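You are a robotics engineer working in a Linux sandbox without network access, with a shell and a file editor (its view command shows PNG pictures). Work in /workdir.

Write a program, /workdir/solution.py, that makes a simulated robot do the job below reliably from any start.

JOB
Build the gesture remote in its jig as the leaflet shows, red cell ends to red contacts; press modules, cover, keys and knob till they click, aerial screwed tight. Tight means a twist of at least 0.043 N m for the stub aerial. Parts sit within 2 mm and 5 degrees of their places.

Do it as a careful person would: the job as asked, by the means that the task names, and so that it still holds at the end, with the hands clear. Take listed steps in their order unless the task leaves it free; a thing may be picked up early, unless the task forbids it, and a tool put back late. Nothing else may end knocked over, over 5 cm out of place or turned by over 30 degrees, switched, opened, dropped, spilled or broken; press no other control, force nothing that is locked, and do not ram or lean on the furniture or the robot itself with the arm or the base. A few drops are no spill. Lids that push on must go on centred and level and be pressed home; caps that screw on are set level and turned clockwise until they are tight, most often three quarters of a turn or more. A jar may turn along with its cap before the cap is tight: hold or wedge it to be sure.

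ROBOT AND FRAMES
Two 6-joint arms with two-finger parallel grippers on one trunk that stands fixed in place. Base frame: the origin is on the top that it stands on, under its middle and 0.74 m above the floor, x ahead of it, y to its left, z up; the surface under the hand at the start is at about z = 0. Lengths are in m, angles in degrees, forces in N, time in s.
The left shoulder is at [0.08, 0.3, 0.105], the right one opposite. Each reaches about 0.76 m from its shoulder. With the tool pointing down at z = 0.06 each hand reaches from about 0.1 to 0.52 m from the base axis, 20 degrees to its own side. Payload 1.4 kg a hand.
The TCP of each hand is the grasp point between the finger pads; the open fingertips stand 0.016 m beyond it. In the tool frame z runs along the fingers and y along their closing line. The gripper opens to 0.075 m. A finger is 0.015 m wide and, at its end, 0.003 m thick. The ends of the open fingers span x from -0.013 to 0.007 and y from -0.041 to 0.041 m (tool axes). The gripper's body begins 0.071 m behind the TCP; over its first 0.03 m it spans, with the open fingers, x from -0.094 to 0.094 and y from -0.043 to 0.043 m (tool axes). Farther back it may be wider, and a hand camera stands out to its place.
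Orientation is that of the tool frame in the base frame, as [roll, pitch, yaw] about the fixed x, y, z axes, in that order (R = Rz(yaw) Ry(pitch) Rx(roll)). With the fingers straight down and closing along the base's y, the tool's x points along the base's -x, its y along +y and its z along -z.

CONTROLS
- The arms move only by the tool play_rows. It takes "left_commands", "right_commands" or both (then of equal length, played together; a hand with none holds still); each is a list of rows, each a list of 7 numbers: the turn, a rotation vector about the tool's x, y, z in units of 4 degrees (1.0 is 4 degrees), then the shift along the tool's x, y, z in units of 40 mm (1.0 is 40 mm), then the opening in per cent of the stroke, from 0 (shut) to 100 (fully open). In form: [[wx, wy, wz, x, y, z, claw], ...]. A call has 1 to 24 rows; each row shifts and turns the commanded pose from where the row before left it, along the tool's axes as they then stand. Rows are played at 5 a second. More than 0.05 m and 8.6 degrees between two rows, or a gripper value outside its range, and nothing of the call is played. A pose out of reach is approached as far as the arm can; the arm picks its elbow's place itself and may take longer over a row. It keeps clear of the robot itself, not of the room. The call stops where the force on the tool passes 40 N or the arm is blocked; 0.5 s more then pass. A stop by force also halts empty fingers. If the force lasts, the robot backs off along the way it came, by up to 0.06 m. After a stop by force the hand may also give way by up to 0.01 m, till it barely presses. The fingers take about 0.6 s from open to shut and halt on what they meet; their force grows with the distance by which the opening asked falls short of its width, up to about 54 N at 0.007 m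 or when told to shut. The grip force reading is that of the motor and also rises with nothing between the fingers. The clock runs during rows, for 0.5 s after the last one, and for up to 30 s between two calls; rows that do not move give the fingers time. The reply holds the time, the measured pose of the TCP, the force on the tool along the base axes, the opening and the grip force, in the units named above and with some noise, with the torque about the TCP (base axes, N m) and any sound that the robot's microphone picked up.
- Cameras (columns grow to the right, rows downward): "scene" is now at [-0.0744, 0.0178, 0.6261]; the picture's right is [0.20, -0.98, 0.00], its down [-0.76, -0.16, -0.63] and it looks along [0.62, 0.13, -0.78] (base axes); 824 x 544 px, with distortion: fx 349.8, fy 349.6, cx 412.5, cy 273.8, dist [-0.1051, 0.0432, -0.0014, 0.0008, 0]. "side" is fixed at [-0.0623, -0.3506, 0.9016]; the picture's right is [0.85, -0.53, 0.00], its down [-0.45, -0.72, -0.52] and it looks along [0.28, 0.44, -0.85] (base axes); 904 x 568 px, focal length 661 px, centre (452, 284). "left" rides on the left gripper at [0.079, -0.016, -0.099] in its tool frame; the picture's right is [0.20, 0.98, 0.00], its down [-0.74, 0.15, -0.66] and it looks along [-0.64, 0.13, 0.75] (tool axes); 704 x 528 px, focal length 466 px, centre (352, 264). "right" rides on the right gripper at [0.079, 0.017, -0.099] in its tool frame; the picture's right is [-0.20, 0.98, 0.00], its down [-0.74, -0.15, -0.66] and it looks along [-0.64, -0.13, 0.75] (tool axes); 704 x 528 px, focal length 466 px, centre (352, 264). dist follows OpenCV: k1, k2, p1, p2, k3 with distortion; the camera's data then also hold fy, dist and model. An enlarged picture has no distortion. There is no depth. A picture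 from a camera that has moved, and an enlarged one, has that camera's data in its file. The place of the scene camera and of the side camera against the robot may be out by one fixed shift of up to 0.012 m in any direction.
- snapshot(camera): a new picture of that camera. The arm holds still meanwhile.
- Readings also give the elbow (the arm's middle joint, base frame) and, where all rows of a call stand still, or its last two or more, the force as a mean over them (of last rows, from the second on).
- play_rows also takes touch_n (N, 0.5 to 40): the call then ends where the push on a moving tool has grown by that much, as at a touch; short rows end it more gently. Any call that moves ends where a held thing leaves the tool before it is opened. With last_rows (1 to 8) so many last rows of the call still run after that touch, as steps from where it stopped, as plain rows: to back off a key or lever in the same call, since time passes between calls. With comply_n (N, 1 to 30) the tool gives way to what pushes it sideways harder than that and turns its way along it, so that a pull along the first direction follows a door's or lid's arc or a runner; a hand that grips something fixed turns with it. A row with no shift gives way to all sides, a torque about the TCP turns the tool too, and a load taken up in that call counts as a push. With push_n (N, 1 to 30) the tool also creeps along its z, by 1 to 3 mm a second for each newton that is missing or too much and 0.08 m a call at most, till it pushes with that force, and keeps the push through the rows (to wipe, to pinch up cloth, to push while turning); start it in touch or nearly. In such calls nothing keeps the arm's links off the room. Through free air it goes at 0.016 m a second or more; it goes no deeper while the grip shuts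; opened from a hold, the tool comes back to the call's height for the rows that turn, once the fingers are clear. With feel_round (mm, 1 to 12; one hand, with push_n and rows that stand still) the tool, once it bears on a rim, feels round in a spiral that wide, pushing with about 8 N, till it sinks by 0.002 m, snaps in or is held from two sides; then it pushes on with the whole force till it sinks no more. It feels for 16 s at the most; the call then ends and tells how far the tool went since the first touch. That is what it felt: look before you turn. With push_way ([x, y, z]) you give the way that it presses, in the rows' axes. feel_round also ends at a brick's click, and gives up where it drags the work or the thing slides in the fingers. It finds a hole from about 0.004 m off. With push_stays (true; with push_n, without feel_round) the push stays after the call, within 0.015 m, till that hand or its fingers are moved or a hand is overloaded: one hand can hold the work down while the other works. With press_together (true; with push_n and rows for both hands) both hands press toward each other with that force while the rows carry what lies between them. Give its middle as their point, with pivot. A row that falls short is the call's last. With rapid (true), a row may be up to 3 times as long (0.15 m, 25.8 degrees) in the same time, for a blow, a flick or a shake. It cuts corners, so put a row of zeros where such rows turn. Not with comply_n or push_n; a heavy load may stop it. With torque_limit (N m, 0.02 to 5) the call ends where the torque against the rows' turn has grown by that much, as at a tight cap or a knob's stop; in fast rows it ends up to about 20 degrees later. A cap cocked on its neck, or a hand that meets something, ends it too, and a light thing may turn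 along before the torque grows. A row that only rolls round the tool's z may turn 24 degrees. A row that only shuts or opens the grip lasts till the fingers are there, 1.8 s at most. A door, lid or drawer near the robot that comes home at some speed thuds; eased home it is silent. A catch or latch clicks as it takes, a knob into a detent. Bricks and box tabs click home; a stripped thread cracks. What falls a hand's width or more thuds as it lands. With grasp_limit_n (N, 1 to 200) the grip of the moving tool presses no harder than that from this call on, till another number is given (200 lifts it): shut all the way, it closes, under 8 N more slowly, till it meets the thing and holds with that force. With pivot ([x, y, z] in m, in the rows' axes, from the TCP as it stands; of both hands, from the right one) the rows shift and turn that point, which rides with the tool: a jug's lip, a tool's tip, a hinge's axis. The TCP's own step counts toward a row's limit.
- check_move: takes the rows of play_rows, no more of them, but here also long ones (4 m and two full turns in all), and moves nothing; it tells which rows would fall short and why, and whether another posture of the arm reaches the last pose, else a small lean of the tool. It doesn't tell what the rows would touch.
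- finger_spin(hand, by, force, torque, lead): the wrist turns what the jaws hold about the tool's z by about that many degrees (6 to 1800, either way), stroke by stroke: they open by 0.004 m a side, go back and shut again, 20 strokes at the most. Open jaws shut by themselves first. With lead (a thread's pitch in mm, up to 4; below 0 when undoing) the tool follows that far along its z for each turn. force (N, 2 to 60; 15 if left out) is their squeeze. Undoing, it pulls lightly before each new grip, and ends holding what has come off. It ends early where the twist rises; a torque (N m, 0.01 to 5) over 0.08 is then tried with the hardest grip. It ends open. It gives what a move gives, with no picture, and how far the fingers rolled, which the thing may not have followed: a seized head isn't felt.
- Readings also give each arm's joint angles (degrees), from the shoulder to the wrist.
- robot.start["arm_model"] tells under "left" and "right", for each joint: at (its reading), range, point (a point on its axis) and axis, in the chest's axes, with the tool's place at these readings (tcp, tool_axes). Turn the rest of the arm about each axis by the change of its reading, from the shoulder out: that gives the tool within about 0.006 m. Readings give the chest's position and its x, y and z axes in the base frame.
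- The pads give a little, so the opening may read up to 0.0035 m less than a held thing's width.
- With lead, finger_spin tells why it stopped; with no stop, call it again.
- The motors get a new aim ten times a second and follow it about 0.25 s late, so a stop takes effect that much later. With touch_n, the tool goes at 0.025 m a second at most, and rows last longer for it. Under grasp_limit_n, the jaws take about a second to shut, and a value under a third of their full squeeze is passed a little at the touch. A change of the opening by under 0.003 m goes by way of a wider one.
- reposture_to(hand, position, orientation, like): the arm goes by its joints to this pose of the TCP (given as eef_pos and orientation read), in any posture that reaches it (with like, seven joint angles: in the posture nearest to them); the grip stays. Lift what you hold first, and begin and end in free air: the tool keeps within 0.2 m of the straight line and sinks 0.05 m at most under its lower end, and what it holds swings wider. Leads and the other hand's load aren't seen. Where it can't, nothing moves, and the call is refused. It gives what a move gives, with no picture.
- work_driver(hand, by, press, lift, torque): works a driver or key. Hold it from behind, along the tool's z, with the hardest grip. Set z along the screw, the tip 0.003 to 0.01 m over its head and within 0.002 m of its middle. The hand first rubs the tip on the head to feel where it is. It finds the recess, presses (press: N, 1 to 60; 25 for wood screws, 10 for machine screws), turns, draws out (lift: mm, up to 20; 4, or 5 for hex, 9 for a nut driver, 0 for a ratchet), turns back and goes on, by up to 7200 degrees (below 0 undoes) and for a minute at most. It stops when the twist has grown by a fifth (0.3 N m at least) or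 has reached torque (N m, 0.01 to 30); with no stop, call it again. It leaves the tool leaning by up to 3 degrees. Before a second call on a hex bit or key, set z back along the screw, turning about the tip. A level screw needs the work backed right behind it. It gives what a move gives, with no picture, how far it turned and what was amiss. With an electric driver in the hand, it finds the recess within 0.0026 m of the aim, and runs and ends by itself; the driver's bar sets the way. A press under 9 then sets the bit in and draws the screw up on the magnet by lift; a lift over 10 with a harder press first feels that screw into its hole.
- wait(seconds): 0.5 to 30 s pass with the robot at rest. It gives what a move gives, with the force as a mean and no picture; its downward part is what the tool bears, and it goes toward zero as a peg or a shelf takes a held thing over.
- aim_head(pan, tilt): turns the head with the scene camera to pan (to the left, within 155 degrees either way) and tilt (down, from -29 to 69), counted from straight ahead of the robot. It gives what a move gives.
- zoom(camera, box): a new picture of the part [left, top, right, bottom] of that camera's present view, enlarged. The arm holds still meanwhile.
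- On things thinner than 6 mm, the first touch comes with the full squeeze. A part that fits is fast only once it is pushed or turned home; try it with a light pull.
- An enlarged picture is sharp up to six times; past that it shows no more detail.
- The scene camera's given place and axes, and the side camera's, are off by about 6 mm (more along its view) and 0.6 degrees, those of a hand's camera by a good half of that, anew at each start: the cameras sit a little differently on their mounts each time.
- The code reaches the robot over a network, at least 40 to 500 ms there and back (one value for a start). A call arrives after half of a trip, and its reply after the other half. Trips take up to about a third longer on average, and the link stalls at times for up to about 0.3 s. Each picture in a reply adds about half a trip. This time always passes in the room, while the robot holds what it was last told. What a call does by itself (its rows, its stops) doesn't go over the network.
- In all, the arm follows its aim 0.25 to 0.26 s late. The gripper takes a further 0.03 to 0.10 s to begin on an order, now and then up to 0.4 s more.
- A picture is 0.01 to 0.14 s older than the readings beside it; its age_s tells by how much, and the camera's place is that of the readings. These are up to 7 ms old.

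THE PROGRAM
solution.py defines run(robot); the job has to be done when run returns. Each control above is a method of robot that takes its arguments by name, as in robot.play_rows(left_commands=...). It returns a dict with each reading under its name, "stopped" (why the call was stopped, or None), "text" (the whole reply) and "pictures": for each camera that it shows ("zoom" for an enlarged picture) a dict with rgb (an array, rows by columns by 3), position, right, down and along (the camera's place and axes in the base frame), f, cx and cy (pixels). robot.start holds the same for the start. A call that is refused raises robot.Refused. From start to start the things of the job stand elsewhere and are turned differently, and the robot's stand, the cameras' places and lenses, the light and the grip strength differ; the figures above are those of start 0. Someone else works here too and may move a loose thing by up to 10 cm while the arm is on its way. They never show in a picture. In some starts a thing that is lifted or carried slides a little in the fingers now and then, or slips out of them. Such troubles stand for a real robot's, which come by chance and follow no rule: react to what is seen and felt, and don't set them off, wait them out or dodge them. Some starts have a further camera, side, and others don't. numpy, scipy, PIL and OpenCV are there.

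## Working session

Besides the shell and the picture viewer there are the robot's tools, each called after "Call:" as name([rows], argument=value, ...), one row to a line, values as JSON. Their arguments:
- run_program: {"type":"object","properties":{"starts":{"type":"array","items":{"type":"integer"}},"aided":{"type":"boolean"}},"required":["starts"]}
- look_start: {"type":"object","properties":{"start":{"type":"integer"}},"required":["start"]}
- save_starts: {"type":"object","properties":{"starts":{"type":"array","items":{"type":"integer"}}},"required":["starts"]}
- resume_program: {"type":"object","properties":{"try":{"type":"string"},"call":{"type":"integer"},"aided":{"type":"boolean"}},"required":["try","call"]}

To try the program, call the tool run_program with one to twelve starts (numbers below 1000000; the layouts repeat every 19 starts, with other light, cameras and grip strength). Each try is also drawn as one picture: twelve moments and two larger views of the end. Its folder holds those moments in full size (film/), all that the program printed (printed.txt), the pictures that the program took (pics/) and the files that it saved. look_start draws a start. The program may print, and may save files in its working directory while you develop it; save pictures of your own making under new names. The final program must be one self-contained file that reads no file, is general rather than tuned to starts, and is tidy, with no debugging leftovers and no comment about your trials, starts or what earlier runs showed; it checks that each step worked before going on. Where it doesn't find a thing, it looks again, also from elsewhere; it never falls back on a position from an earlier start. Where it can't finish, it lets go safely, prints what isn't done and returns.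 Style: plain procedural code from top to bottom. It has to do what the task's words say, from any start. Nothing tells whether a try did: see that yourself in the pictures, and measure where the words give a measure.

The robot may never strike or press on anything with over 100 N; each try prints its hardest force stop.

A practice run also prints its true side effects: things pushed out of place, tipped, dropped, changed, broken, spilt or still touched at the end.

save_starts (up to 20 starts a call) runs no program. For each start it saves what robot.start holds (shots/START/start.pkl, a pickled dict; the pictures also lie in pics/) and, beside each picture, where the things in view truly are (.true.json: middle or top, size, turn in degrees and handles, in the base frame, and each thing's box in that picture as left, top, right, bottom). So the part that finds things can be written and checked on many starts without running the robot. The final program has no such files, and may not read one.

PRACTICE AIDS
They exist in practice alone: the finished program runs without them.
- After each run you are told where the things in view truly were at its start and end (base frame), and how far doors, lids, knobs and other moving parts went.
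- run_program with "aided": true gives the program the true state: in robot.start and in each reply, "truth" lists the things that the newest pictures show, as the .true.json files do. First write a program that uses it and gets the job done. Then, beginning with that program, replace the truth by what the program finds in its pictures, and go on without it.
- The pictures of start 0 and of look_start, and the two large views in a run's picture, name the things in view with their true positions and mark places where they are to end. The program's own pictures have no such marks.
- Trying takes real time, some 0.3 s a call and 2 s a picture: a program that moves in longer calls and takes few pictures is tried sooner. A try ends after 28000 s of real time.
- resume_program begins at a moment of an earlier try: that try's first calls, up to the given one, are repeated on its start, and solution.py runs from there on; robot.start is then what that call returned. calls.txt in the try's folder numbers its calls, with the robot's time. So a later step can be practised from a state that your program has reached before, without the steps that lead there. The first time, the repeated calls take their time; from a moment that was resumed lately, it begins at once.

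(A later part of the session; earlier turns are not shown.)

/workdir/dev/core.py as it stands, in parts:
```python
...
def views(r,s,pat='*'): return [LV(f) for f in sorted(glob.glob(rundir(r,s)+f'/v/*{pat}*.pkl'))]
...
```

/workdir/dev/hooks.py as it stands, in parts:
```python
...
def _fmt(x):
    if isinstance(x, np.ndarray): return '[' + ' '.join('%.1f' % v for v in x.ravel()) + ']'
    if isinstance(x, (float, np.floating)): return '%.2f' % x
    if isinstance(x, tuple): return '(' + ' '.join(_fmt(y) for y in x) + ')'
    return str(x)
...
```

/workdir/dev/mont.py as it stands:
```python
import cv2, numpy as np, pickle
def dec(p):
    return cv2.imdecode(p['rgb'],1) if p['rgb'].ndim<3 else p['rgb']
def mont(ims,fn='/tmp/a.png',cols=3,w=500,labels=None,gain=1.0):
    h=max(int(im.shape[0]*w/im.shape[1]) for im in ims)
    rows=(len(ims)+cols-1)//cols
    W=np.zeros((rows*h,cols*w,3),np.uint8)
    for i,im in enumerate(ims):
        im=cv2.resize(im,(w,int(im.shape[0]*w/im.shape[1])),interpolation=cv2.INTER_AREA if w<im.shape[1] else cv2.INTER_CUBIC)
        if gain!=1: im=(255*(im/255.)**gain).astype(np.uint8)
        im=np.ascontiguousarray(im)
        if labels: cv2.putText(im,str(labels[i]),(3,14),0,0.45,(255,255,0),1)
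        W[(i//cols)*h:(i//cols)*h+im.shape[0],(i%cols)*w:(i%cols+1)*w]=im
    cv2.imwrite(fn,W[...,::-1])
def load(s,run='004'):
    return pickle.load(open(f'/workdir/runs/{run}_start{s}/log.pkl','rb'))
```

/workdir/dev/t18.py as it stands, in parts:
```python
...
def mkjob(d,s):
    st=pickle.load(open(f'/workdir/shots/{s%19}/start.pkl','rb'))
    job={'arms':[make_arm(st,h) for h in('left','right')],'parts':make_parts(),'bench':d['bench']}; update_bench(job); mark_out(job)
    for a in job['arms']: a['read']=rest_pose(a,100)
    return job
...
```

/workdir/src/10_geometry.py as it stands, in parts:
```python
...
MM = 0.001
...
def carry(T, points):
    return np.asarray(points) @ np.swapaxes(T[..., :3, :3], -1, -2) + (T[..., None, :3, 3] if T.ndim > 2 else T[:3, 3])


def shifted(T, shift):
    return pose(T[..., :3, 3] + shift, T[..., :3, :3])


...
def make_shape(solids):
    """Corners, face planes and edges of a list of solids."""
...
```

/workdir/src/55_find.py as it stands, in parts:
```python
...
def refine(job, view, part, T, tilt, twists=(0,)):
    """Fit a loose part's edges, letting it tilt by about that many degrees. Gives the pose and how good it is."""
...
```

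```bash
cd /workdir; cat src/30_edges.py; cat dev/hooks.py; cat dev/core.py; cat dev/x_aer.py; cat dev/t13.py; cat lg
```

```text
# ---------------------------------------------------------------- pictures, and fitting shapes to their edges

def make_view(picture, gain=(1.0, 1.0, 1.0)):
    """A picture with its camera's pose, free of distortion and colour cast."""
    rgb, f, cx, cy = picture['rgb'], picture['f'], picture['cx'] - 0.5, picture['cy'] - 0.5
    if picture.get('dist') is not None:
        lens = np.array([[f, 0, cx], [0, picture.get('fy', f), cy], [0, 0, 1]])
        rgb = cv2.undistort(rgb, lens, np.array(picture['dist'], float), None, np.array([[f, 0, cx], [0, f, cy], [0, 0, 1]]))
    return {'T': camera_pose(picture), 'f': f, 'centre': np.array([cx, cy]), 'raw': rgb, 'in front': [], 'blurred': {},
            'gain': np.array(gain, np.float32), 'size': np.array(rgb.shape[1::-1])}


def smooth_image(view, blur=0.7):
    blur = round(blur, 1)
    if blur not in view['blurred']:
        view['blurred'][blur] = cv2.GaussianBlur(view['raw'].astype(np.float32), (0, 0), blur)
    return view['blurred'][blur] * view['gain']


def project(view, points):
    local = carry(inverse(view['T']), points)
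    return local[..., :2] / np.maximum(local[..., 2:], 1e-3) * view['f'] + view['centre']


def rays(view, pixels):
    flat = (np.asarray(pixels, float) - view['centre']) / view['f']
    return unit(np.concatenate([flat, np.ones_like(flat[..., :1])], -1)) @ view['T'][:3, :3].T


def at_height(view, pixel, z):
    way, origin = rays(view, pixel), view['T'][:3, 3]
    return origin + way * ((z - origin[2]) / way[..., 2:])


def in_picture(view, pixels, margin=0):
    return np.all((pixels >= margin) & (pixels <= view['size'] - 1 - margin), -1)


def sample(image, pixels):
    flat = pixels.reshape(len(pixels), -1, 2).astype(np.float32)
    values = cv2.remap(image, flat, None, cv2.INTER_LINEAR, borderMode=cv2.BORDER_REPLICATE)
    return values.reshape(pixels.shape[:-1] + image.shape[2:])


def look_along(view, things, pixels):
    """What the things, given as (shape, pose), should show at the pixels: distance, thing, solid, normal, colour."""
    origin, ways = view['T'][:3, 3], rays(view, pixels)
    distance, which, solid = np.full(len(ways), np.inf), np.full(len(ways), -1), np.full(len(ways), -1)
    normal, colour = np.zeros((len(ways), 3)), np.full(len(ways), PALETTE.index('any'))
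    for index, (shape, T) in enumerate(things):
        middle = carry(T, shape['middle']) - origin
        near = np.flatnonzero(middle @ middle - (ways @ middle) ** 2 < shape['radius'] ** 2)
        if len(near):
            found, face = cast_rays(shape, T, origin, ways[near])
            nearer = found < distance[near]
            hit, face = near[nearer], face[nearer]
            distance[hit], which[hit], solid[hit] = found[nearer], index, shape['owner'][face]
            normal[hit] = shape['planes'][face, :3] @ T[:3, :3].T
            colour[hit] = np.array([PALETTE.index(name) for name in shape['colours']])[solid[hit]]
    return distance, which, solid, normal, colour


def visible_edges(view, shape, T, others=(), count=500):
    """Points on the edges of a shape that the view should show, with the colours to expect on both sides."""
    front = shape['planes'][:, :3] @ carry(inverse(T), view['T'][:3, 3]) > shape['planes'][:, 3]
    a, b = shape['faces'].T
    sharp = np.sum(shape['planes'][a, :3] * shape['planes'][b, :3], 1) < 0.8
    drawn = (front[a] != front[b]) | (front[a] & front[b] & sharp)
    corners = carry(T, shape['corners'])
    ahead = (corners - view['T'][:3, 3]) @ view['T'][:3, 2] > 0.02
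    drawn &= ahead[shape['edges']].all(1)
    edges, owner, outline = shape['edges'][drawn], shape['owner'][a[drawn]], (front[a] != front[b])[drawn]
    if not len(edges):
        return None
    pixels = project(view, corners)
    spans = pixels[edges[:, 1]] - pixels[edges[:, 0]]
    lengths = np.linalg.norm(spans, axis=1) + 1e-9
    ends = np.cumsum(lengths)
    stations = np.arange(1.0, ends[-1], max(2.5, ends[-1] / 20000))
    on = np.searchsorted(ends, stations)
    share = (1 - (ends[on] - stations) / lengths[on])[:, None]
    points = corners[edges[on, 0]] * (1 - share) + corners[edges[on, 1]] * share
    at = project(view, points)
    keep = np.flatnonzero(in_picture(view, at, 4))
    if len(keep) < 4:
        return None
    keep = keep[np.linspace(0, len(keep) - 1, min(len(keep), 2 * count)).astype(int)]
    on, points, at = on[keep], points[keep], at[keep]
    across = unit(spans[on][:, ::-1] * [1, -1])
    seen = look_along(view, [(shape, T)] + list(others), np.r_[at - 0.6 * across, at + 0.6 * across])
    distance, which, solid, normal, names = [np.stack(np.split(x, 2)) for x in seen]
    colour = PALETTE_RGB[names] * lighting(0.25 * (1 + normal[..., 2:]) ** 2)
    depth = np.linalg.norm(points - view['T'][:3, 3], axis=1)
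    slack = 0.0004 + 3 * depth / view['f']
    own = (which == 0) & ((np.abs(distance - depth) < slack) | ((solid == owner[on]) & outline[on]))
    shown = own.any(0) & (own | (distance > depth - 2 * slack)).all(0)
    tints = np.log(colour + DARKNESS)
    step = tints[1] - tints[0]
    plain = ~(np.linalg.norm(step, axis=1) > 0.35) | (names[0] == names[1]) | (names == PALETTE.index('white')).any(0)
    distinct = (~plain | (np.sum(normal[0] * normal[1], 1) < 0.8) | (np.isnan(colour[0, :, 0]) != np.isnan(colour[1, :, 0]))
                | ~(np.abs(distance[0] - np.minimum(distance[1], 9)) < 6 * slack))
    keep = shown & distinct
    if keep.sum() < 4:
        return None
    return {'points': carry(inverse(T), points[keep]), 'across': across[keep], 'plain': plain[keep],
            'before': colour[0, keep], 'after': colour[1, keep], 'names': names[:, keep]}


def edge_evidence(image, edges, pixels, reach):
    """For offsets across each edge: how steeply the picture changes there, and how well its two sides suit the edge."""
    across = edges['across'][:, None]
    offsets = np.arange(-reach - 3, reach + 4)[None, :, None]
    line = pixels[:, None] + offsets * across
    along = across[..., ::-1] * [1, -1]
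    profile = (sample(image, line - along) + sample(image, line) + sample(image, line + along)) / 3
    change = profile[:, 4:-2] - profile[:, 2:-4]
    plain = edges['plain'][:, None]
    expected = unit(np.nan_to_num(edges['after'] - edges['before']))[:, None]
    steep = np.where(plain, np.linalg.norm(change, axis=2), np.sum(change * expected, 2))
    tints = np.log(profile + DARKNESS)
    strength = np.linalg.norm(tints[:, 4:-2] - tints[:, 2:-4], axis=2)
    index = tint_index(profile)
    suit = TINT_SUITS[edges['names'][0][:, None], index[:, 1:-5]] * TINT_SUITS[edges['names'][1][:, None], index[:, 5:-1]]
    quality = strength ** 2 / (strength ** 2 + 0.1 ** 2) * (steep > 0) * (0.1 + 0.9 * suit) * np.where(plain, 0.6, 1.0)
    return steep, quality


def edge_peaks(image, edges, pixels, reach):
    """The three likeliest offsets of each edge in the picture, in pixels, and their qualities."""
    steep, quality = edge_evidence(image, edges, pixels, reach + 1)
    left, mid, right = steep[:, :-2], steep[:, 1:-1], steep[:, 2:]
    peak = (mid > left) & (mid >= right)
    offset = np.arange(-reach, reach + 1) + np.clip(0.5 * (left - right) / np.minimum(left - 2 * mid + right, -1e-6), -0.5, 0.5)
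    quality = quality[:, 1:-1] * peak * np.sqrt(np.clip(mid / (mid.max(1, keepdims=True) + 1e-6), 0, 1))
    best = np.argsort(-quality, axis=1)[:, :3]
    return np.take_along_axis(offset, best, 1), np.take_along_axis(quality, best, 1)


def pixel_slopes(view, points, about):
    """How the pixels of the points move when these shift, and turn about a point."""
    local = carry(inverse(view['T']), points)
    slopes = np.zeros((len(points), 2, 3))
    slopes[:, 0, 0] = slopes[:, 1, 1] = 1
    slopes[:, :, 2] = -local[:, :2] / local[:, 2:]
    slopes = slopes * (view['f'] / local[:, 2])[:, None, None] @ view['T'][:3, :3].T
    return np.concatenate([slopes, np.cross((points - about)[:, None], slopes)], 2)


def coarse_align(view, shape, T, others, reach, twists=(0.0,)):
    """The pose of the shape, swung round the camera and about the upright, whose edges best meet the picture's."""
    edges = visible_edges(view, shape, T, list(others) + view['in front'], 300)
    if edges is None:
        return T
    stride = max(1, int(round(reach / 14)))
    tints = np.log(smooth_image(view, 0.5 + 0.6 * stride) + DARKNESS)
    expected = unit(np.nan_to_num(np.log((edges['after'] + DARKNESS) / (edges['before'] + DARKNESS))))[:, None]
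    steps = np.arange(-reach, reach + 1, stride)
    shifts = np.stack(np.meshgrid(steps, steps), -1).reshape(-1, 2)
    best = (-np.inf, T)
    for twist in twists:
        trial = nudged(T, np.r_[0, 0, 0, UP * np.radians(twist)], carry(T, shape['middle']))
        pixels = project(view, carry(trial, edges['points']))
        spots, across = pixels[:, None] + shifts, edges['across'][:, None] * stride
        change = sample(tints, spots + across) - sample(tints, spots - across)
        gain = np.where(edges['plain'][:, None], 0.3 * np.linalg.norm(change, axis=2), np.sum(change * expected, 2))
        score = np.tanh(gain / 0.3).sum(0)
        if score.max() > best[0]:
            middle = pixels.mean(0)
            swing = turn_between(rays(view, middle), rays(view, middle + shifts[score.argmax()]))
            best = (score.max(), nudged(trial, np.r_[0, 0, 0, rotation_vector(swing)], view['T'][:3, 3]))
    return best[1]


def fit_edges(views, shape, T, others=(), guess=None, weights=None, reaches=(10, 5, 3), count=400):
    """Move a shape till its edges lie on those in the views.

    Gives the pose, the share of the expected edges that were met, and the weights of the result.
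    """
    guess = T if guess is None else guess
    weights = spread(30, 30) if weights is None else weights
    images = [smooth_image(view) for view in views]
    share, total = 0.0, weights
    for reach in reaches:
        found = []
        for view, image in zip(views, images):
            edges = visible_edges(view, shape, T, list(others) + view['in front'], count)
            if edges is not None:
                pixels = project(view, carry(T, edges['points']))
                found.append((view, edges, pixels) + edge_peaks(image, edges, pixels, reach))
        if not found:
            return T, 0.0, weights
        for width in np.linspace(0.7, 0.35, 4) * reach:
            total, pull, met, wanted = weights.copy(), weights @ difference(guess, T), 0.0, 0.0
            for view, edges, pixels, offsets, qualities in found:
                points = carry(T, edges['points'])
                gaps = offsets - np.sum((project(view, points) - pixels) * edges['across'], 1)[:, None]
                votes = qualities * np.exp(-0.5 * (gaps / width) ** 2)
                pick = votes.argmax(1)[:, None]
                gap, vote = np.take_along_axis(gaps, pick, 1)[:, 0], np.take_along_axis(votes, pick, 1)[:, 0]
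                slopes = np.einsum('ni,nij->nj', edges['across'], pixel_slopes(view, points, T[:3, 3]))
                trust = vote * min(1.0, 60 / len(vote)) / max(0.8, 0.5 * width) ** 2
                total += slopes.T @ (slopes * trust[:, None])
                pull += slopes.T @ (gap * trust)
                met += vote.sum()
                wanted += np.where(edges['plain'], 0.6, 1.0).sum()
            T = nudged(T, np.linalg.solve(total, pull))
            share = met / wanted
    return T, share, total


# dev-only logging
import os, pickle, time, json
DEV_UNITS = np.array([1000, 1000, 1000, 57.3, 57.3, 57.3])
def _fmt(x):
    if isinstance(x, np.ndarray): return '[' + ' '.join('%.1f' % v for v in x.ravel()) + ']'
    if isinstance(x, (float, np.floating)): return '%.2f' % x
    if isinstance(x, tuple): return '(' + ' '.join(_fmt(y) for y in x) + ')'
    return str(x)
def log(job, *a):
    with open('log.txt', 'a') as f: f.write('%5.0f %4.0f ' % (job.get('time', 0), time.process_time()) + ' '.join(_fmt(x) for x in a) + '\n')
def log_reply(job, r):
    job['time'] = r.get('time', job.get('time', 0))
    known = ('stopped', 'text', 'time', 'pictures', 'truth', 'chest position', 'chest axes', 'head pan, tilt', 'stops so far')
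    extra = {k: v for k, v in r.items() if k not in known and not k.startswith('stopped') and not k.startswith(('left_', 'right_')) and 'allow a turn' not in k and k != 'taken' and 'times; it has' not in k}
    if r.get('stopped') or extra:
        log(job, '  reply', job['robot'].n, (r.get('stopped') or '')[:110], extra or '', 'F', np.array(r.get('left_wrist_force', [])), np.array(r.get('right_wrist_force', [])))
def log_trouble(job, e):
    import traceback
    log(job, 'ERR', job['robot'].n, e, '' if type(e) is RuntimeError else traceback.format_exc())
def log_end(job):
    import resource
    log(job, 'END', job['robot'].n, [p['name'] for p in job['parts'] if not p['done']], 'MB', resource.getrusage(resource.RUSAGE_SELF).ru_maxrss // 1000)
    take = job['robot'].zoom(camera='scene', box=zoom_box(job, 'scene', carry(job['bench'], 0.04 * UP), 0.17)) if 'bench' in job else None
    if take: cv2.imwrite('end_zoom.jpg', take['pictures']['zoom']['rgb'][..., ::-1]); json.dump(take.get('truth', []), open('end_truth.json', 'w'))
def overlay(view,things,others=(),k=1,crop=None,gain=0.75,col=(0,255,255)):
    im=np.clip(view['raw']*view['gain'],0,255); im=(255*(im/255.)**gain).astype(np.uint8)
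    im=cv2.resize(im,None,fx=k,fy=k,interpolation=cv2.INTER_CUBIC); allp=[]
    for i,(sh,T) in enumerate(things):
        e=visible_edges(view,sh,T,list(others)+[t for j,t in enumerate(things) if j!=i]+[t for t in view['in front'] if t[0] is not sh],700)
        if e is None: continue
        P=(project(view,carry(T,e['points']))+.5)*k-.5; allp.append(P)
        for p,pl in zip(P,e['plain']): 
            x,y=np.round(p).astype(int); im[y:y+1+(k>2),x:x+1+(k>2)]=(255,0,255) if pl else col
    if crop and allp:
        P=np.vstack(allp); c=(P.min(0)+P.max(0))/2; h=max(np.ptp(P,axis=0))/2*crop
        im=cv2.getRectSubPix(im,(int(2*h),int(2*h)),tuple(map(float,c)))
    return im
def log_view(job, tag, view, things=(), **more):
    n = job['nview'] = job.get('nview', 0) + 1; os.makedirs('v', exist_ok=True)
    v = {**view, 'blurred': {}}; v['raw'] = cv2.imencode('.jpg', view['raw'], [cv2.IMWRITE_JPEG_QUALITY, 96, cv2.IMWRITE_JPEG_SAMPLING_FACTOR, cv2.IMWRITE_JPEG_SAMPLING_FACTOR_444])[1]
    state = [(p['name'], p['T'], p['done']) for p in job['parts']]
    pickle.dump(dict(tag=tag, view=v, things=list(things), bench=job.get('bench'), parts=state, **more), open('v/%03d_%s.pkl' % (n, tag.replace(' ', '_')), 'wb'))
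    log(job, '  view', n, tag)
class Counting:
    def __init__(self, robot, n=0): self._r = robot; self.n = n; self.start = robot.start; self.Refused = robot.Refused; self.last = None
    def __getattr__(self, k):
        f = getattr(self._r, k)
        def g(**kw):
            r = f(**kw); self.n += 1; self.last = r
            return r
        return g
def checkpoint(job, tag, extra=None):
    os.makedirs('cp', exist_ok=True); r = job['robot']; job['robot'] = None
    keep = [{k: p.pop(k) for k in ('grips', 'fittings', 'widths', 'costs') if k in p} for p in job['parts']]
    pics = {k: e['picture'] for k, e in job['eyes'].items()}
    for k, e in job['eyes'].items(): e['picture'] = {**pics[k], 'rgb': np.zeros(pics[k]['rgb'].shape[:2] + (0,), np.uint8)}
    pickle.dump((job, extra, r.n), open('cp/%04d_%s.pkl' % (r.n, tag.replace(' ', '_')), 'wb')); job['robot'] = r
    for p, k in zip(job['parts'], keep): p.update(k)
    for k, e in job['eyes'].items(): e['picture'] = pics[k]
    log(job, 'checkpoint', r.n, tag)
def restore(robot, f):
    job, extra, n = pickle.load(open(f, 'rb')); job['robot'] = Counting(robot, n)
    for p, q in zip(job['parts'], make_parts()):
        p.update({k: v for k, v in q.items() if k not in ('T', 'done', 'tries', 'fast')}); p.pop('fittings', None)
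    update_bench(job); return job, extra
def log_truth(job, part, arm=None):
    if 'truth' not in job['robot'].start: return
    m = carry(goal_of(job, part), part['shape']['middle'])
    if arm:
        view = take_view(job, arm['side'], m, 0.07); log_view(job, 'lowered ' + part['name'], view, [(part['shape'], goal_of(job, part))])
    ts = [t for t in job['robot'].last.get('truth', []) if tname(t) == part['name']]
    if ts:
        t = min(ts, key=lambda t: np.linalg.norm(t['centre'] - m))
        log(job, '   truth', part['name'], (np.array(t['centre']) - m) / MM, 'yaw', t['yaw'], 'tilt', t['tilt'], 'z', np.array(t['foot_top_z']) / MM - 18)
NAMES={'red-tipped cell':'cell','main board':'board','remote cover':'cover','speed knob':'knob'}
def tname(t): return NAMES.get(t['name'],t['name'].replace(' cap',''))
import sys,os; sys.path.insert(0,'/workdir/dev')
import numpy as np, cv2, pickle, json, time, glob
from scipy.spatial.transform import Rotation
from mont import *
np.set_printoptions(precision=2,suppress=True,linewidth=200)
for _f in sorted(glob.glob('/workdir/src/*.py'))+['/workdir/dev/hooks.py']:
    exec(compile(open(_f).read(),_f,'exec'))
def V(l,gain=(1,1,1)):
    p=dict(l['pic']); p['rgb']=dec(p); return make_view(p,gain)
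def LV(f):
    d=pickle.load(open(f,'rb')); d['view']['raw']=cv2.imdecode(d['view']['raw'],1); d['file']=f; d['view']['blurred']={}; return d
def rundir(r,s): return glob.glob(f'/workdir/runs/{int(r):03d}_start{s}*')[0]
def views(r,s,pat='*'): return [LV(f) for f in sorted(glob.glob(rundir(r,s)+f'/v/*{pat}*.pkl'))]
def truth_of(s):
    tr=[json.load(open(f)) for f in glob.glob(f'/workdir/shots/{s%19}/**/*.true.json',recursive=True)]; out=[]
    for x in tr:
        for t in (x if isinstance(x,list) else x.get('things',x.get('truth'))):
            if not any(o['centre']==t['centre'] for o in out): out.append(t)
    return out
def build(job):
    for kind in ('board', 'cover', 'aerial'):
        while left := [part for part in job['parts'] if part['kind'] == kind and not part['done']]:
            part = left[0]
            if part['tries'] >= 4:
                raise RuntimeError('gave up on the %s' % part['name'])
            part['tries'] += 1
            try:
                handle(job, part)
            except (RuntimeError, ValueError, job['robot'].Refused) as trouble:
                print('Trying again: %s.' % trouble)
                log_trouble(job, trouble)
            checkpoint(job, 'after ' + part['name'])
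from core import *
cams=pickle.load(open('dev/cams.pkl','rb'))
NAMES={'red-tipped cell':'cell','main board':'board','remote cover':'cover','speed knob':'knob'}
def from_truth(job,truth):
    for t in truth:
        n=NAMES.get(t['name'],t['name'].replace(' cap','')); p=[p for p in job['parts'] if p['name']==n and p['T'] is None]
        if not p: continue
        p=p[0]; tl=t['tilt']; R=turn(UP,t['yaw'])
        if n=='cell': R=R@turn(ASIDE,tl if tl<50 else 0)
        else: R=R@turn(AHEAD,tl)
        p['T']=pose(t['centre'],R)@pose(-p['shape']['middle'])
    job['parts'][-1]['T']=job['bench']@place_at(-294,-75,0)
def mock(s):
    st=pickle.load(open(f'shots/{s}/start.pkl','rb'))
    job={'arms':[make_arm(st,h) for h in('left','right')],'parts':make_parts(),'bench':cams[s,'scene'][1] if s!=5 else cams[1,'scene'][1]}
    update_bench(job); mark_out(job); from_truth(job,truth_of(s)); return job
if __name__=='__main__':
  for s in map(int,sys.argv[1:]):
    job=mock(s); out=[]; t0=time.time()
    for p in job['parts']:
        if p['T'] is None: out.append(p['name']+' unseen'); p['done']=True; update_bench(job); continue
        txt=p['name'][:6]
        for k in range(5):
            try: pl=plan_part(job,p)
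            except RuntimeError as e: txt+=' FAIL'; break
            g=p['grips'][pl['grip']]; a=pl['from']@g; b=pl['to']@g
            txt+=' %s%.1f(%.0f,%.0f)'%(pl['arm']['side'][0],pl['cost'],angle_between(a[:3,2],-UP),angle_between(b[:3,2],-UP))
            if pl['home']: break
            T=pl['to']; top,tilt=tipping(p,T[2,:3]); txt+='>%d'%tilt
            rests=carry(p['turns'],p['rests']).reshape(-1,3); r=rests[angle_between(rests,T[2,:3]).argmin()]
            z=carry(T,p['shape']['corners'])[:,2].min(); z=MAT_TOP if z>.01 else 0
            T=pose(T[:3,3],turn_between(T[:3,:3]@r,UP)@T[:3,:3]); p['T']=shifted(T,UP*(z-carry(T,p['shape']['corners'])[:,2].min()))
        out.append(txt); p['done']=True; update_bench(job)
    print(s,'%.0fs'%(time.time()-t0),' | '.join(out))
#!/bin/bash
# lg RUN START [tail n] [pattern]
grep -v '  search\|  view' $(ls -d /workdir/runs/$(printf %03d $1)_start$2 /workdir/runs/$(printf %03d $1)_start$2_* 2>/dev/null | head -1)/log.txt | grep -E "${4:-.}" | tail -${3:-40} | cut -c1-${W:-190}
```

```bash
cd /workdir; W=170 ./lg 20 21 45 'plan|look|ERR|grip|found|gone'; echo; W=170 ./lg 20 22 25 'plan|look|ERR|grip|found|gone'
```

```text
   96   28 plan cell left 2.73 True tilt 1.09 679.69 90.75
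  115   29 look cell (0.62 0.59) [0.9 -0.5 -0.8] 2.18 -1.56
  115   29 plan cell left 1.95 True tilt 2.04 3.23 1.00
  124   29 grip 14.00 13.00 [1.6 -2.4 0.4] gap 5.00
  146   30 plan cell right 0.80 True tilt 1.10 725.55 78.24
  164   31 look cell (0.59 0.65) [-0.3 0.4 -0.3] 2.04 16.89
  164   32 plan cell right 0.03 True tilt 2.04 1.95 1.34
  172   32 grip 14.00 13.10 [1.3 0.5 -0.8] gap 5.00
  195   34 plan cell left 1.58 True tilt 1.54 216.90 15.06
  210   35 look cell (0.44 0.47) [-2.5 -0.1 2.5] 4.60 0.95
  210   35 plan cell left 1.05 True tilt 2.31 5.62 1.09
  219   35 grip 14.00 13.00 [1.0 1.1 -0.8] gap 5.00
  246   37 plan board left 0.33 True tilt 0.14 258.37 1.78
  251   38 look board (0.51 0.70) [-1.8 -0.8 2.2] 0.50 28.00
  251   38 plan board left 0.01 True tilt 0.50 4.60 0.42
  260   38 grip 41.00 40.20 [0.2 -0.6 0.0] gap 5.00
  282   41 plan screen module right 1.05 True tilt 8.70 494.02 9.87
  297   41 look screen module (0.65 0.89) [1.4 -1.1 -1.1] 0.63 17.53
  297   41 plan screen module right 0.67 True tilt 10.63 4.39 2.32
  306   41 grip 50.00 49.00 [0.3 -0.1 -0.3] gap 5.00
  329   44 plan tilt module left 0.81 True tilt 1.90 537.94 168.33
  352   44 look tilt module (0.71 0.86) [0.1 -0.7 -0.5] 0.67 17.41
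  352   44 plan tilt module left 0.04 True tilt 0.67 1.40 2.57
  360   44 grip 18.00 17.40 [0.7 0.1 -0.3] gap 5.00
  381   46 plan radio module right 22.89 False tilt 21.76 397.73 37.37
  395   47 look radio module (0.34 0.38) [-2.2 -8.1 -0.9] 174.17 -2.01
  395   48 plan radio module right 21.18 False tilt 24.95 7.53 3.19
  404   48 grip 18.00 17.10 [-2.2 1.4 1.4] gap 5.00
  422   49 look radio module (0.57 0.78) [-7.1 18.2 -7.0] 177.78 16.18
  422   49 plan radio module right 21.89 False tilt 28.88 16.77 176.88
  433   50 look radio module None None None None
  433   50 ERR 283 the radio module is not where it was 
  490   59 found radio module [296.2 -147.7 22.2] 176.72 0.45 0.68
  490   59 ERR 328 no way to grip the radio module 
  490   59 plan buzzer left 0.63 True tilt 0.17 192.92 19.72
  498   60 look buzzer (0.86 0.46) [-3.9 0.5 1.0] 0.58 18.89
  498   60 plan buzzer left 0.01 True tilt 0.58 1.67 0.76
  506   60 grip 16.00 15.80 [-0.1 -1.1 -1.9] gap 5.00
  528   61 ERR 362 no way to grip the radio module 
  528   61 ERR 362 no way to grip the radio module 
  528   61 ERR 362 no way to grip the radio module 
  528   61 ERR 362 no way to grip the radio module 
  528   61 ERR 362 no way to grip the radio module 
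  528   61 ERR 362 no way to grip the radio module 
  528   61 ERR 362 gave up on the radio module 

  293   49 found cell [147.5 53.7 22.2] 37.94 0.64 0.81
  293   49 plan cell left 2.80 True tilt 7.75 601.81 90.29
  306   50 look cell None None None None
  306   50 ERR 161 the cell is not where it was 
  320   52 found cell [147.4 53.7 22.4] 38.09 0.64 0.81
  320   52 plan cell left 2.80 True tilt 7.88 603.96 90.48
  332   53 look cell None None None None
  332   53 ERR 173 the cell is not where it was 
  346   55 found cell [147.4 53.7 22.3] 37.89 0.63 0.81
  346   55 plan cell left 2.80 True tilt 7.68 602.64 90.49
  359   56 look cell None None None None
  359   56 ERR 185 the cell is not where it was 
  373   57 found cell [147.5 53.7 22.3] 38.15 0.64 0.81
  373   58 plan cell left 2.80 True tilt 7.93 603.03 89.83
  385   58 look cell None None None None
  385   58 ERR 197 the cell is not where it was 
  400   60 found cell [147.4 53.7 22.4] 38.15 0.64 0.81
  400   61 plan cell left 2.80 True tilt 7.95 603.17 90.55
  412   62 look cell None None None None
  412   62 ERR 209 the cell is not where it was 
  426   63 found cell [147.4 53.7 22.4] 38.01 0.63 0.81
  426   63 plan cell left 2.80 True tilt 7.82 604.21 90.43
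  439   64 look cell None None None None
  439   64 ERR 221 the cell is not where it was 
  439   64 ERR 221 gave up on the cell 
```

```bash
cd /workdir; cat src/10_geometry.py | sed -n 1,170p | grep -n "^def \|^[A-Z_, ]* =" ; cat src/25_colours.py; cat dev/t18.py; cat dev/show.py; ls runs
```

```text
3:MM = 0.001
4:AHEAD, ASIDE, UP = np.eye(3)
7:def unit(v):
11:def cross_matrix(v):
15:def rotation(vector):
17:    K = cross_matrix(unit(np.asarray(vector, float)))
21:def rotation_vector(R):
25:def turn(axis, degrees):
29:def angle_between(a, b):
34:def turn_between(a, b):
42:def heading(direction):
46:def pose(position=(0, 0, 0), R=np.eye(3)):
48:    T = np.zeros(np.broadcast_shapes(position.shape[:-1], R.shape[:-2]) + (4, 4))
53:def inverse(T):
54:    R = np.swapaxes(T[..., :3, :3], -1, -2)
58:def carry(T, points):
62:def shifted(T, shift):
66:def nudged(T, step, about=None):
69:    R = rotation(step[3:])
73:def difference(A, B):
79:def apart(A, B):
85:def spread(shift, angle):
90:def weights_from(weights, offset):
97:def loosened(weights, slack):
104:def box(colour, x, y, z0, z1, wide, deep):
109:def cone(colour, x, y, z0, z1, across, across_top=None, sides=16):
116:def walls(colour, x, y, z0, z1, wide, deep, thick):
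121:def set_at(T, solids):
125:def make_shape(solids):
152:def cast_rays(shape, T, origin, directions):
# ---------------------------------------------------------------- colours in light and shade

PALETTE = list(COLOURS)
PALETTE_RGB = np.array(list(COLOURS.values()), np.float32)
PART_COLOURS = ('red', 'orange', 'yellow', 'green', 'blue', 'purple', 'white', 'black', 'board', 'brass')
LOOKS_LIKE = {'cover': 'black', 'finger': 'black', 'tray': 'white', 'jig': 'wood', 'rim': 'wood', 'grey': 'any'}
DARKNESS, TINT_STEP, TINT_COUNT = 14.0, 0.065, 50
SHADE = np.array([0.09, 0.06, 0.02])


def lighting(direct, depth=1.0):
    """How bright red, green and blue look with that share of the direct light; what is left in shade is brownish."""
    return (direct + (1 - direct) * SHADE[0] * (SHADE / SHADE[0]) ** depth) ** (1 / 2.2)


def tint_index(rgb):
    steps = np.clip(np.log(np.maximum(rgb, 0) / DARKNESS + 1) / TINT_STEP + 0.5, 0, TINT_COUNT - 1).astype(int)
    return steps @ [TINT_COUNT ** 2, TINT_COUNT, 1]


def tint_tables(count=60000):
    """For each colour and each tint in a picture: how often the colour shows as that tint, and how well the two suit."""
    chance = np.random.default_rng(0)
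    direct = np.where(chance.random((count, 1)) < 0.45, 1.0, chance.random((count, 1)) ** 3)
    dimming = chance.normal(0, 0.15, (count, 1)) - chance.exponential(0.18, (count, 1)) * (1 - direct)
    light = lighting(direct, chance.uniform(0.3, 1.9, (count, 1))) * np.exp(dimming)
    sheen = chance.exponential(1, (count, 1)) ** 1.5
    cast, grain = np.exp(chance.normal(0, 0.025, (count, 3))), chance.normal(0, 1.2, (count, 3))
    often, suits = [], []
    for name, colour in zip(PALETTE[:-1], PALETTE_RGB):
        gloss = 7 if name in MATT else 32
        seen = np.minimum((colour ** 2.2 + sheen * gloss ** 2.2) ** (1 / 2.2) * light, 300) * cast + grain
        counts = np.bincount(tint_index(seen), minlength=TINT_COUNT ** 3).reshape([TINT_COUNT] * 3).astype(np.float32) / count
        often.append(gaussian_filter(counts, 0.6).ravel() + 0.05 * gaussian_filter(counts, 2.0).ravel())
        suits.append(1 - 1 / (1 + gaussian_filter(counts, 1.4).ravel() / 1e-5))
    return np.array(often + [0 * often[0] + 2e-6]), np.array(suits + [0 * suits[0] + 0.9])


TINT_ODDS, TINT_SUITS = tint_tables()


def colour_shares(image, favoured=()):
    """For each pixel, how likely it is to show the ground and each of the parts' colours."""
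    index = tint_index(image)
    odds = {name: TINT_ODDS[PALETTE.index(name)][index] * (5 if name in ('mat', 'wood', *favoured) else 1)
            for name in ('mat', 'wood') + PART_COLOURS}
    total = sum(odds.values()) + 2e-7
    return {name: value / total for name, value in odds.items()}


# offline: explain_view on logged close views; look pipeline on logged looks.  args: run start...
from core import *
from t13 import NAMES
LOG=[]
def log(job,*a): LOG.append(' '.join(_fmt(x) for x in a))
import core; core.log=log; from core import _fmt
def mkjob(d,s):
    st=pickle.load(open(f'/workdir/shots/{s%19}/start.pkl','rb'))
    job={'arms':[make_arm(st,h) for h in('left','right')],'parts':make_parts(),'bench':d['bench']}; update_bench(job); mark_out(job)
    for a in job['arms']: a['read']=rest_pose(a,100)
    return job
if __name__=='__main__':
  run=sys.argv[1]; ims=[]; lab=[]
  for s in map(int,sys.argv[3:]):
    tr=truth_of(s)
    if 'c' in sys.argv[2]:
      for d in views(run,s,'close'):
        job=mkjob(d,s); v=d['view']; t=time.time(); set_exposure(job,v); LOG.clear(); explain_view(job,v); out=[]
        for p in job['parts']:
            if p['T'] is None: continue
            c=carry(p['T'],p['shape']['middle']); ts=[t_ for t_ in tr if NAMES.get(t_['name'],t_['name'].replace(' cap',''))==p['name']]
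            t_=min(ts,key=lambda t_:np.linalg.norm(c-t_['centre'])) if ts else dict(centre=c,tilt=0)
            sh=[l for l in LOG if l.startswith('found '+p['name'])][0].split()[-2:]
            out.append('%s %.0f z%.0f %.0f/%d %s'%(p['name'][:6],np.linalg.norm(c-t_['centre'])*1000,(c[2]-t_['centre'][2])*1000,abs(90-angle_between(p['T'][:3,0],UP)) if p['name']=='cell' else angle_between(p['T'][:3,2],UP),t_['tilt'],','.join(sh)))
        print(os.path.basename(d['file'])[:3],'%.1fs'%(time.time()-t),' | '.join(out))
    if 'l' in sys.argv[2]:
      prev=None
      for d in views(run,s):
        if d['tag'].startswith('look'):
            job=mkjob(d,s); v=d['view']; name=d['tag'][5:]; set_exposure(job,v); LOG.clear()
            cands=[T for n,T,dn in prev['parts'] if n==name and T is not None] if 'before' not in d else [d['before']]
            part=[p for p in job['parts'] if p['name']==name][0]; part['T']=min(cands,key=lambda T:np.linalg.norm(project(v,carry(T,part['shape']['middle']))-v['size']/2))
            m=carry(part['T'],part['shape']['middle']); t=time.time()
            f=refine(job,v,part,part['T'],1.5,(0,-3,3)) if part['shape']['radius']>.05 else search(job,v,part,project(v,m),.022)
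            print(os.path.basename(d['file'])[:-4],'%.1fs'%(time.time()-t),f and _fmt((f['share'],f['fill'],(carry(f['T'],part['shape']['middle'])-m)/MM,angle_between(f['T'][:3,2],UP),lowest(part,f['T'])/MM)), '' if f and f['share']>.45 else LOG)
            ims.append(overlay(v,[(part['shape'],f['T'])] if f else [],bench_things(job))); lab.append(os.path.basename(d['file'])[:-4])
        prev=d
  if ims: mont(ims,cols=6,w=280,labels=lab)
# usage: show.py run start n1,n2,.. [cols] [width]
from core import *
r,s=sys.argv[1:3]; ims=[];lab=[]
for n in sys.argv[3].split(','):
    for f in sorted(glob.glob(rundir(r,s)+('/v/%03d_*'%int(n) if n.isdigit() else f'/v/*{n}*'))):
        d=LV(f); ims.append(overlay(d['view'],d['things'])); lab.append(os.path.basename(f)[:-4])
mont(ims,cols=int(sys.argv[4]) if len(sys.argv)>4 else 3,w=int(sys.argv[5]) if len(sys.argv)>5 else 520,labels=lab)
011_start0
011_start18
011_start8
014_start27
014_start37
015_start20
015_start27
015_start37
016_start20
016_start27
016_start37
017_start0
017_start27
017_start37
017_start4
018_start4
019_start4
020_start20
020_start21
020_start22
020_start23
020_start26
020_start38
```

```bash
cd /workdir; ls runs/020_start22/v | grep look | head; ls runs/020_start21/v | grep -i radio; python dev/show.py 20 21 look_radio 3 420; cp /tmp/a.png /tmp/b.png; python dev/show.py 20 22 $(ls runs/020_start22/v | grep look_cell | cut -c1-3 | tail -3 | tr '\n' ',' | sed 's/,$//') 3 420; python -c "
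import cv2,numpy as np
a=cv2.imread('/tmp/a.png');b=cv2.imread('/tmp/b.png');cv2.imwrite('/tmp/a.png',np.vstack([a,b]))"
```

```text
021_look_cell.pkl
028_look_cell.pkl
033_look_cell.pkl
038_look_cell.pkl
039_look_cell.pkl
050_look_cell.pkl
055_look_cell.pkl
060_look_cell.pkl
065_look_cell.pkl
070_look_cell.pkl
061_look_radio_module.pkl
062_hand_radio_module.pkl
063_look_radio_module.pkl
064_look_radio_module.pkl
```

View /tmp/a.png

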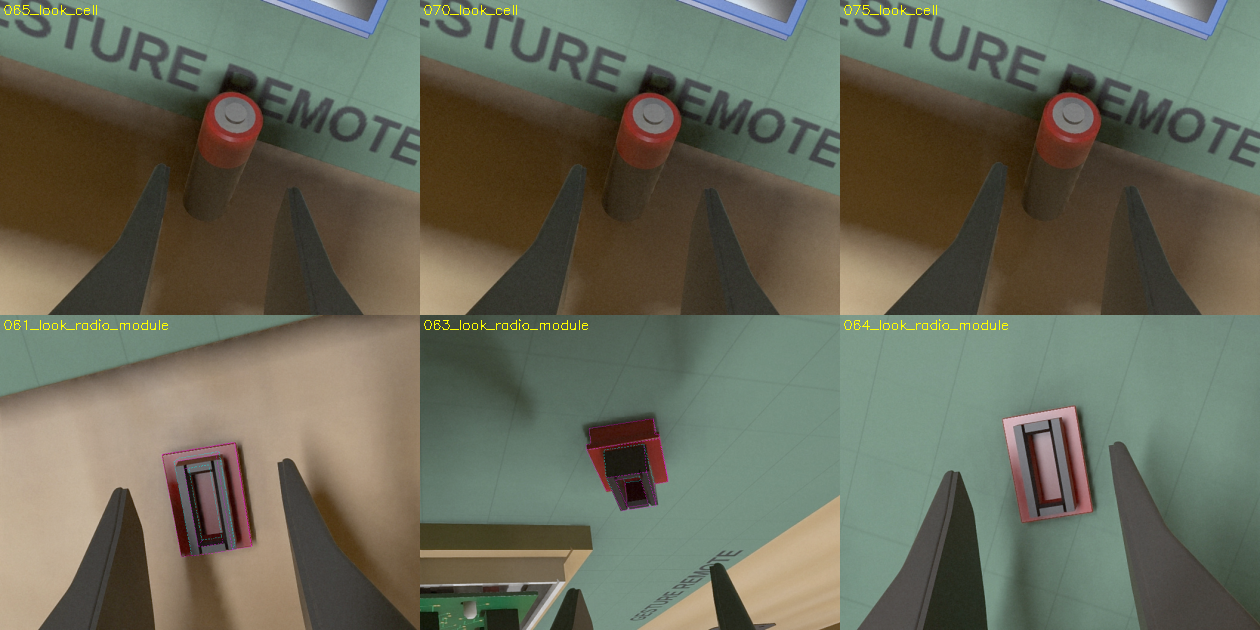

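```bash
cd /workdir; cat > dev/t24.py <<'EOF'
from t18 import *
from core import _fmt
pos=[];neg=[]
for s in map(int,sys.argv[2:]):
  for d in views(sys.argv[1],s,'look_'):
    job=mkjob(d,s); v=d['view']; name=d['name']
    part=[p for p in job['parts'] if p['name']==name][0]
    if part['shape']['radius']>.05: continue
    blind={**part,'shape':make_shape([('any',)+so[1:] for so in part['solids']])}
    f=max((refine(job,v,blind,d['before'],t,(0,-6,6)) for t in (1.5,)),key=lambda f:f['share'])
    ns=[]
    for sh in ([.03,0,0],[0,.03,0],[-.02,-.025,0]):
        ns.append(refine(job,v,blind,shifted(d['before'],np.array(sh)),1.5,(0,-6,6))['share'])
    ref=d['things'][0][1] if d['things'] else d['before']
    m=part['shape']['middle']; e=(carry(f['T'],m)-carry(ref,m))/MM
    pos.append(f['share']); neg+=ns
    if not d['things'] or f['share']<.55 or max(ns)>.4 or np.linalg.norm(e)>2.5: print(s,os.path.basename(d['file'])[:-4],bool(d['things']),_fmt((f['share'],f['fill'],e)),np.round(ns,2))
print(np.percentile(pos,[0,5,25,50]),np.percentile(neg,[50,90,99,100]),len(pos))
EOF
cd dev && cd .. && time python dev/t24.py 20 20 21 22 23 26 38
```

```text
20 026_look_cell True (0.58 0.30 [-0.3 -1.0 -2.7]) [0.07 0.23 0.09]
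20 033_look_cell True (0.49 0.28 [-1.8 4.7 1.3]) [0.06 0.26 0.15]
21 033_look_cell True (0.75 0.20 [0.0 0.2 -0.6]) [0.06 0.19 0.49]
21 061_look_radio_module True (0.44 0.20 [0.4 2.9 0.7]) [0.13 0.11 0.17]
21 063_look_radio_module True (0.30 0.16 [6.2 -12.6 3.9]) [0.11 0.13 0.04]
21 064_look_radio_module False (0.45 0.23 [-0.7 0.3 -3.2]) [0.12 0.1  0.17]
22 021_look_cell True (0.62 0.27 [-1.0 -0.4 -2.4]) [0.26 0.15 0.28]
22 028_look_cell False (0.59 0.13 [1.2 -1.6 1.4]) [0.2  0.24 0.22]
22 033_look_cell False (0.58 0.12 [1.2 -1.3 1.3]) [0.18 0.24 0.2 ]
22 038_look_cell False (0.58 0.13 [1.1 -1.4 1.3]) [0.2  0.24 0.23]
22 050_look_cell False (0.59 0.13 [1.2 -1.0 1.7]) [0.18 0.25 0.2 ]
22 055_look_cell False (0.56 0.14 [1.0 -1.5 1.0]) [0.2  0.22 0.24]
22 060_look_cell False (0.58 0.13 [1.1 -1.1 1.2]) [0.2  0.27 0.21]
22 065_look_cell False (0.57 0.14 [1.0 -1.5 1.0]) [0.2  0.24 0.24]
22 070_look_cell False (0.56 0.13 [1.1 -1.4 1.3]) [0.2  0.25 0.22]
22 075_look_cell False (0.57 0.12 [1.2 -1.1 1.2]) [0.21 0.24 0.28]
23 029_look_cell True (0.53 0.34 [0.4 -0.6 -1.5]) [0.26 0.1  0.1 ]
23 039_look_cell True (0.73 0.31 [0.6 0.7 -2.5]) [0.18 0.11 0.27]
23 054_look_cell True (0.64 0.27 [-0.1 -2.0 1.9]) [0.3  0.36 0.64]
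23 108_look_blue_key True (0.70 0.47 [-1.1 0.2 1.3]) [0.23 0.74 0.12]
26 026_look_cell True (0.53 0.22 [-1.6 -2.1 -1.9]) [0.24 0.16 0.19]
26 047_look_cell True (0.52 0.25 [0.1 -0.5 -0.2]) [0.57 0.35 0.36]
26 048_look_cell True (0.69 0.36 [0.1 -0.2 -0.6]) [0.46 0.37 0.44]
26 116_look_tilt_module True (0.59 0.46 [1.4 2.0 3.8]) [0.13 0.12 0.17]
26 117_look_tilt_module True (0.43 0.45 [1.3 2.0 2.6]) [0.23 0.2  0.13]
26 118_look_tilt_module True (0.43 0.45 [2.6 3.6 4.2]) [0.23 0.23 0.14]
26 133_look_tilt_module True (0.61 0.46 [1.2 2.0 3.8]) [0.13 0.13 0.17]
26 134_look_tilt_module True (0.62 0.45 [1.0 1.6 3.1]) [0.12 0.08 0.3 ]
26 135_look_tilt_module True (0.62 0.45 [1.2 2.0 3.8]) [0.1  0.09 0.18]
26 136_look_tilt_module True (0.58 0.46 [0.9 1.6 2.9]) [0.16 0.1  0.18]
26 137_look_tilt_module True (0.59 0.46 [0.9 1.7 3.1]) [0.13 0.09 0.29]
26 138_look_tilt_module True (0.63 0.45 [1.0 1.6 3.1]) [0.13 0.07 0.3 ]
38 036_look_cell True (0.62 0.32 [-0.3 0.9 1.6]) [0.13 0.51 0.16]
38 068_look_radio_module True (0.65 0.39 [2.1 1.9 2.9]) [0.   0.06 0.1 ]
38 070_look_radio_module True (0.44 0.30 [1.0 0.1 1.6]) [0.09 0.09 0.17]
38 071_look_radio_module True (0.53 0.21 [-0.2 0.0 0.2]) [0.16 0.1  0.17]
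38 107_look_blue_key True (0.36 0.24 [-0.5 3.1 -6.2]) [0.11 0.15 0.22]
[0.3  0.44 0.59 0.65] [0.13 0.26 0.51 0.74] 104
real	1m18.419s
user	2m5.051s
sys	0m1.868s
```

```bash
cd /workdir; W=170 ./lg 20 38 200 'plan|look|ERR|grip|found|gone|DONE' | grep -A14 "plan radio" | head -30; python dev/t13.py 2 3 6 7 9 10 11 12 13 | cut -c1-700
```

```text
  443   52 plan radio module left 4.92 False tilt 9.91 378.09 112.80
  455   53 look radio module (0.52 0.62) [-4.7 -4.9 -3.9] 15.35 -6.44
  455   53 plan radio module left 4.20 False tilt 7.76 2.96 16.07
  466   53 grip 26.00 24.90 [-2.2 6.1 1.7] gap 5.00
  480   54 look radio module (0.49 0.50) [2.8 1.6 -1.7] 0.56 17.39
  480   54 plan radio module left 0.73 True tilt 0.56 7.00 89.92
  486   55 look radio module (0.57 0.49) [0.0 -1.7 0.0] 2.53 17.82
  486   55 plan radio module left 0.28 True tilt 2.53 3.25 2.31
  496   55 grip 18.00 17.10 [1.5 0.4 -0.3] gap 5.00
  520   57 DONE radio module fast True off 0.58
  520   57 plan buzzer left 0.63 True tilt 0.09 303.26 19.61
  526   58 look buzzer (0.82 0.63) [-1.0 -0.5 -1.3] 0.58 16.60
  526   58 plan buzzer left 0.03 True tilt 0.58 1.29 1.49
  534   58 grip 16.00 14.80 [-1.8 -0.4 -1.2] gap 5.00
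  556   59 DONE buzzer fast True off 0.20
  556   60 plan cover right 3.80 False tilt 0.30 653.93 100.20
  574   60 look cover None None None None
  574   60 ERR 388 the cover is not where it was 
  574   62 found cover [397.9 -73.9 34.1] 0.80 0.78 0.70
  574   62 plan cover left 1.69 True tilt 9.71 785.71 94.18
  602   63 look cover (0.68 0.82) [-0.2 4.6 1.8] 0.43 17.08
  602   63 plan cover left 0.98 True tilt 10.38 3.50 1.17
2 5s cell l2.8(10,10) | cell r1.1(10,10) | cell r2.1(0,0) | board l0.5(10,10) | screen r0.7(10,10) | tilt m l0.8(0,0) | radio  r22.5(30,40)>101 r18.0(8,30)>77 l9.1(28,40)>0 l0.8(10,10) | buzzer l0.7(0,0) | cover r0.9(10,10) | blue k r2.2(20,20) | purple r0.9(10,10) | yellow r0.9(0,0) | green  r0.5(0,0) | red ke r0.4(0,0) | white  r0.5(0,0) | knob l0.8(0,0) | aerial l4.6(0,0)>0 r1.9(0,0)
3 5s cell l1.6(0,0) | cell r1.9(16,20) | cell l2.5(0,0) | board l0.0(0,0) | screen l0.6(0,0) | tilt m l1.1(10,10) | radio  r13.4(43,45)>0 l1.0(0,0) | buzzer l8.8(40,40)>0 l0.5(0,0) | cover r1.3(10,10) | blue k l0.6(0,0) | purple l0.4(0,0) | yellow r2.4(10,10) | green  r8.8(40,40)>0 l0.3(0,0) | red ke r0.9(0,0) | white  l0.5(0,0) | knob l0.8(0,0) | aerial l2.2(0,0)
6 6s cell l1.8(0,0) | cell l0.8(0,0) | cell l5.2(0,0)>0 l2.5(0,0) | board l0.0(0,0) | screen r4.8(0,0)>0 l0.8(0,0) | tilt m l0.6(0,0) | radio  r22.8(30,40)>101 l18.2(8,40)>60 l6.5(21,30)>0 l0.8(10,10) | buzzer l0.5(0,0) | cover r1.9(20,20) | blue k r1.9(10,10) | purple r1.0(10,10) | yellow r1.2(10,10) | green  r0.9(10,10) | red ke l0.7(0,0) | white  r0.9(10,10) | knob l0.6(0,0) | aerial l5.4(0,0)
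7 7s cell l4.7(20,20) | cell l0.7(0,0) | cell l2.4(0,0) | board l0.0(0,0) | screen l2.9(19,20) | tilt m l1.2(0,0) | radio  r0.8(10,10) | buzzer l0.4(0,0) | cover r2.1(20,20) | blue k r25.5(40,35)>89 r8.9(40,35)>0 l0.6(0,0) | purple l0.9(10,10) | yellow r22.5(40,35)>89 r8.6(40,35)>0 l0.9(0,0) | green  r0.6(10,10) | red ke r2.3(10,10) | white  r0.5(0,0) | knob l8.8(40,40)>0 l0.0(0,0) | aerial l5.4(0,0)
9 3s cell r1.8(0,0) | cell r0.4(0,0) | cell r2.3(0,0) | board l2.9(20,20) | screen r0.8(0,0) | tilt m r0.8(0,0) | radio  r0.6(0,0) | buzzer r0.8(0,0) | cover r0.5(0,0) | blue k r0.6(0,0) | purple r20.0(30,0)>89 r8.8(40,40)>0 r0.6(0,0) | yellow FAIL | green  r6.4(30,30) | red ke r0.4(0,0) | white  r0.4(0,0) | knob l1.1(10,10) | aerial l3.3(0,0)>0 r0.6(0,0)
10 3s cell r1.9(0,0) | cell l1.1(10,10) | cell l13.7(29,45)>0 r1.8(0,0) | board l0.8(10,10) | screen FAIL | tilt m r1.3(10,10) | radio  l4.1(30,30) | buzzer l0.0(0,0) | cover r1.1(10,10) | blue k l0.9(10,10) | purple r0.7(0,0) | yellow r0.6(0,0) | green  r0.5(0,0) | red ke r0.5(0,0) | white  r0.9(0,0) | knob l0.5(0,0) | aerial l3.3(0,0)>0 r0.6(0,0)
11 4s cell l4.8(3,15)>0 r1.6(0,0) | cell r1.4(0,0) | cell r2.5(15,0) | board r0.8(10,10) | screen r0.8(0,0) | tilt m r0.8(0,0) | radio  r0.6(0,0) | buzzer r0.3(0,0) | cover r0.8(0,0) | blue k r0.8(0,0) | purple r0.7(0,0) | yellow r0.4(0,0) | green  r0.4(0,0) | red ke r0.2(0,0) | white  r22.5(40,35)>89 r9.3(30,40)>0 r0.3(0,0) | knob r0.4(0,0) | aerial r0.3(0,0)
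12 6s cell r2.6(15,0) | cell l3.8(0,0)>0 r0.8(0,0) | cell r1.8(0,0) | board l0.8(10,10) | screen r9.2(1,30)>0 r0.9(0,0) | tilt m r1.3(10,10) | radio  r0.8(0,0) | buzzer r3.1(20,20) | cover r0.8(10,10) | blue k r0.9(10,10) | purple r0.7(0,0) | yellow r9.7(40,35)>0 r0.3(0,0) | green  r22.5(40,35)>89 r9.3(30,40)>0 l0.3(0,0) | red ke FAIL | white  r0.5(0,0) | knob l0.7(0,0) | aerial l3.3(0,0)>0 r0.6(0,0)
13 3s cell r2.4(0,0) | cell r0.3(0,0) | cell r1.6(0,0) | board l0.8(10,10) | screen r0.9(0,0) | tilt m r1.0(10,10) | radio  l2.4(20,20) | buzzer r0.7(0,0) | cover r0.8(10,10) | blue k r0.9(10,10) | purple r0.7(0,0) | yellow r0.5(0,0) | green  r0.5(0,0) | red ke r0.7(0,0) | white  FAIL | knob r0.7(0,0) | aerial l3.3(0,0)>0 r0.6(0,0)
```

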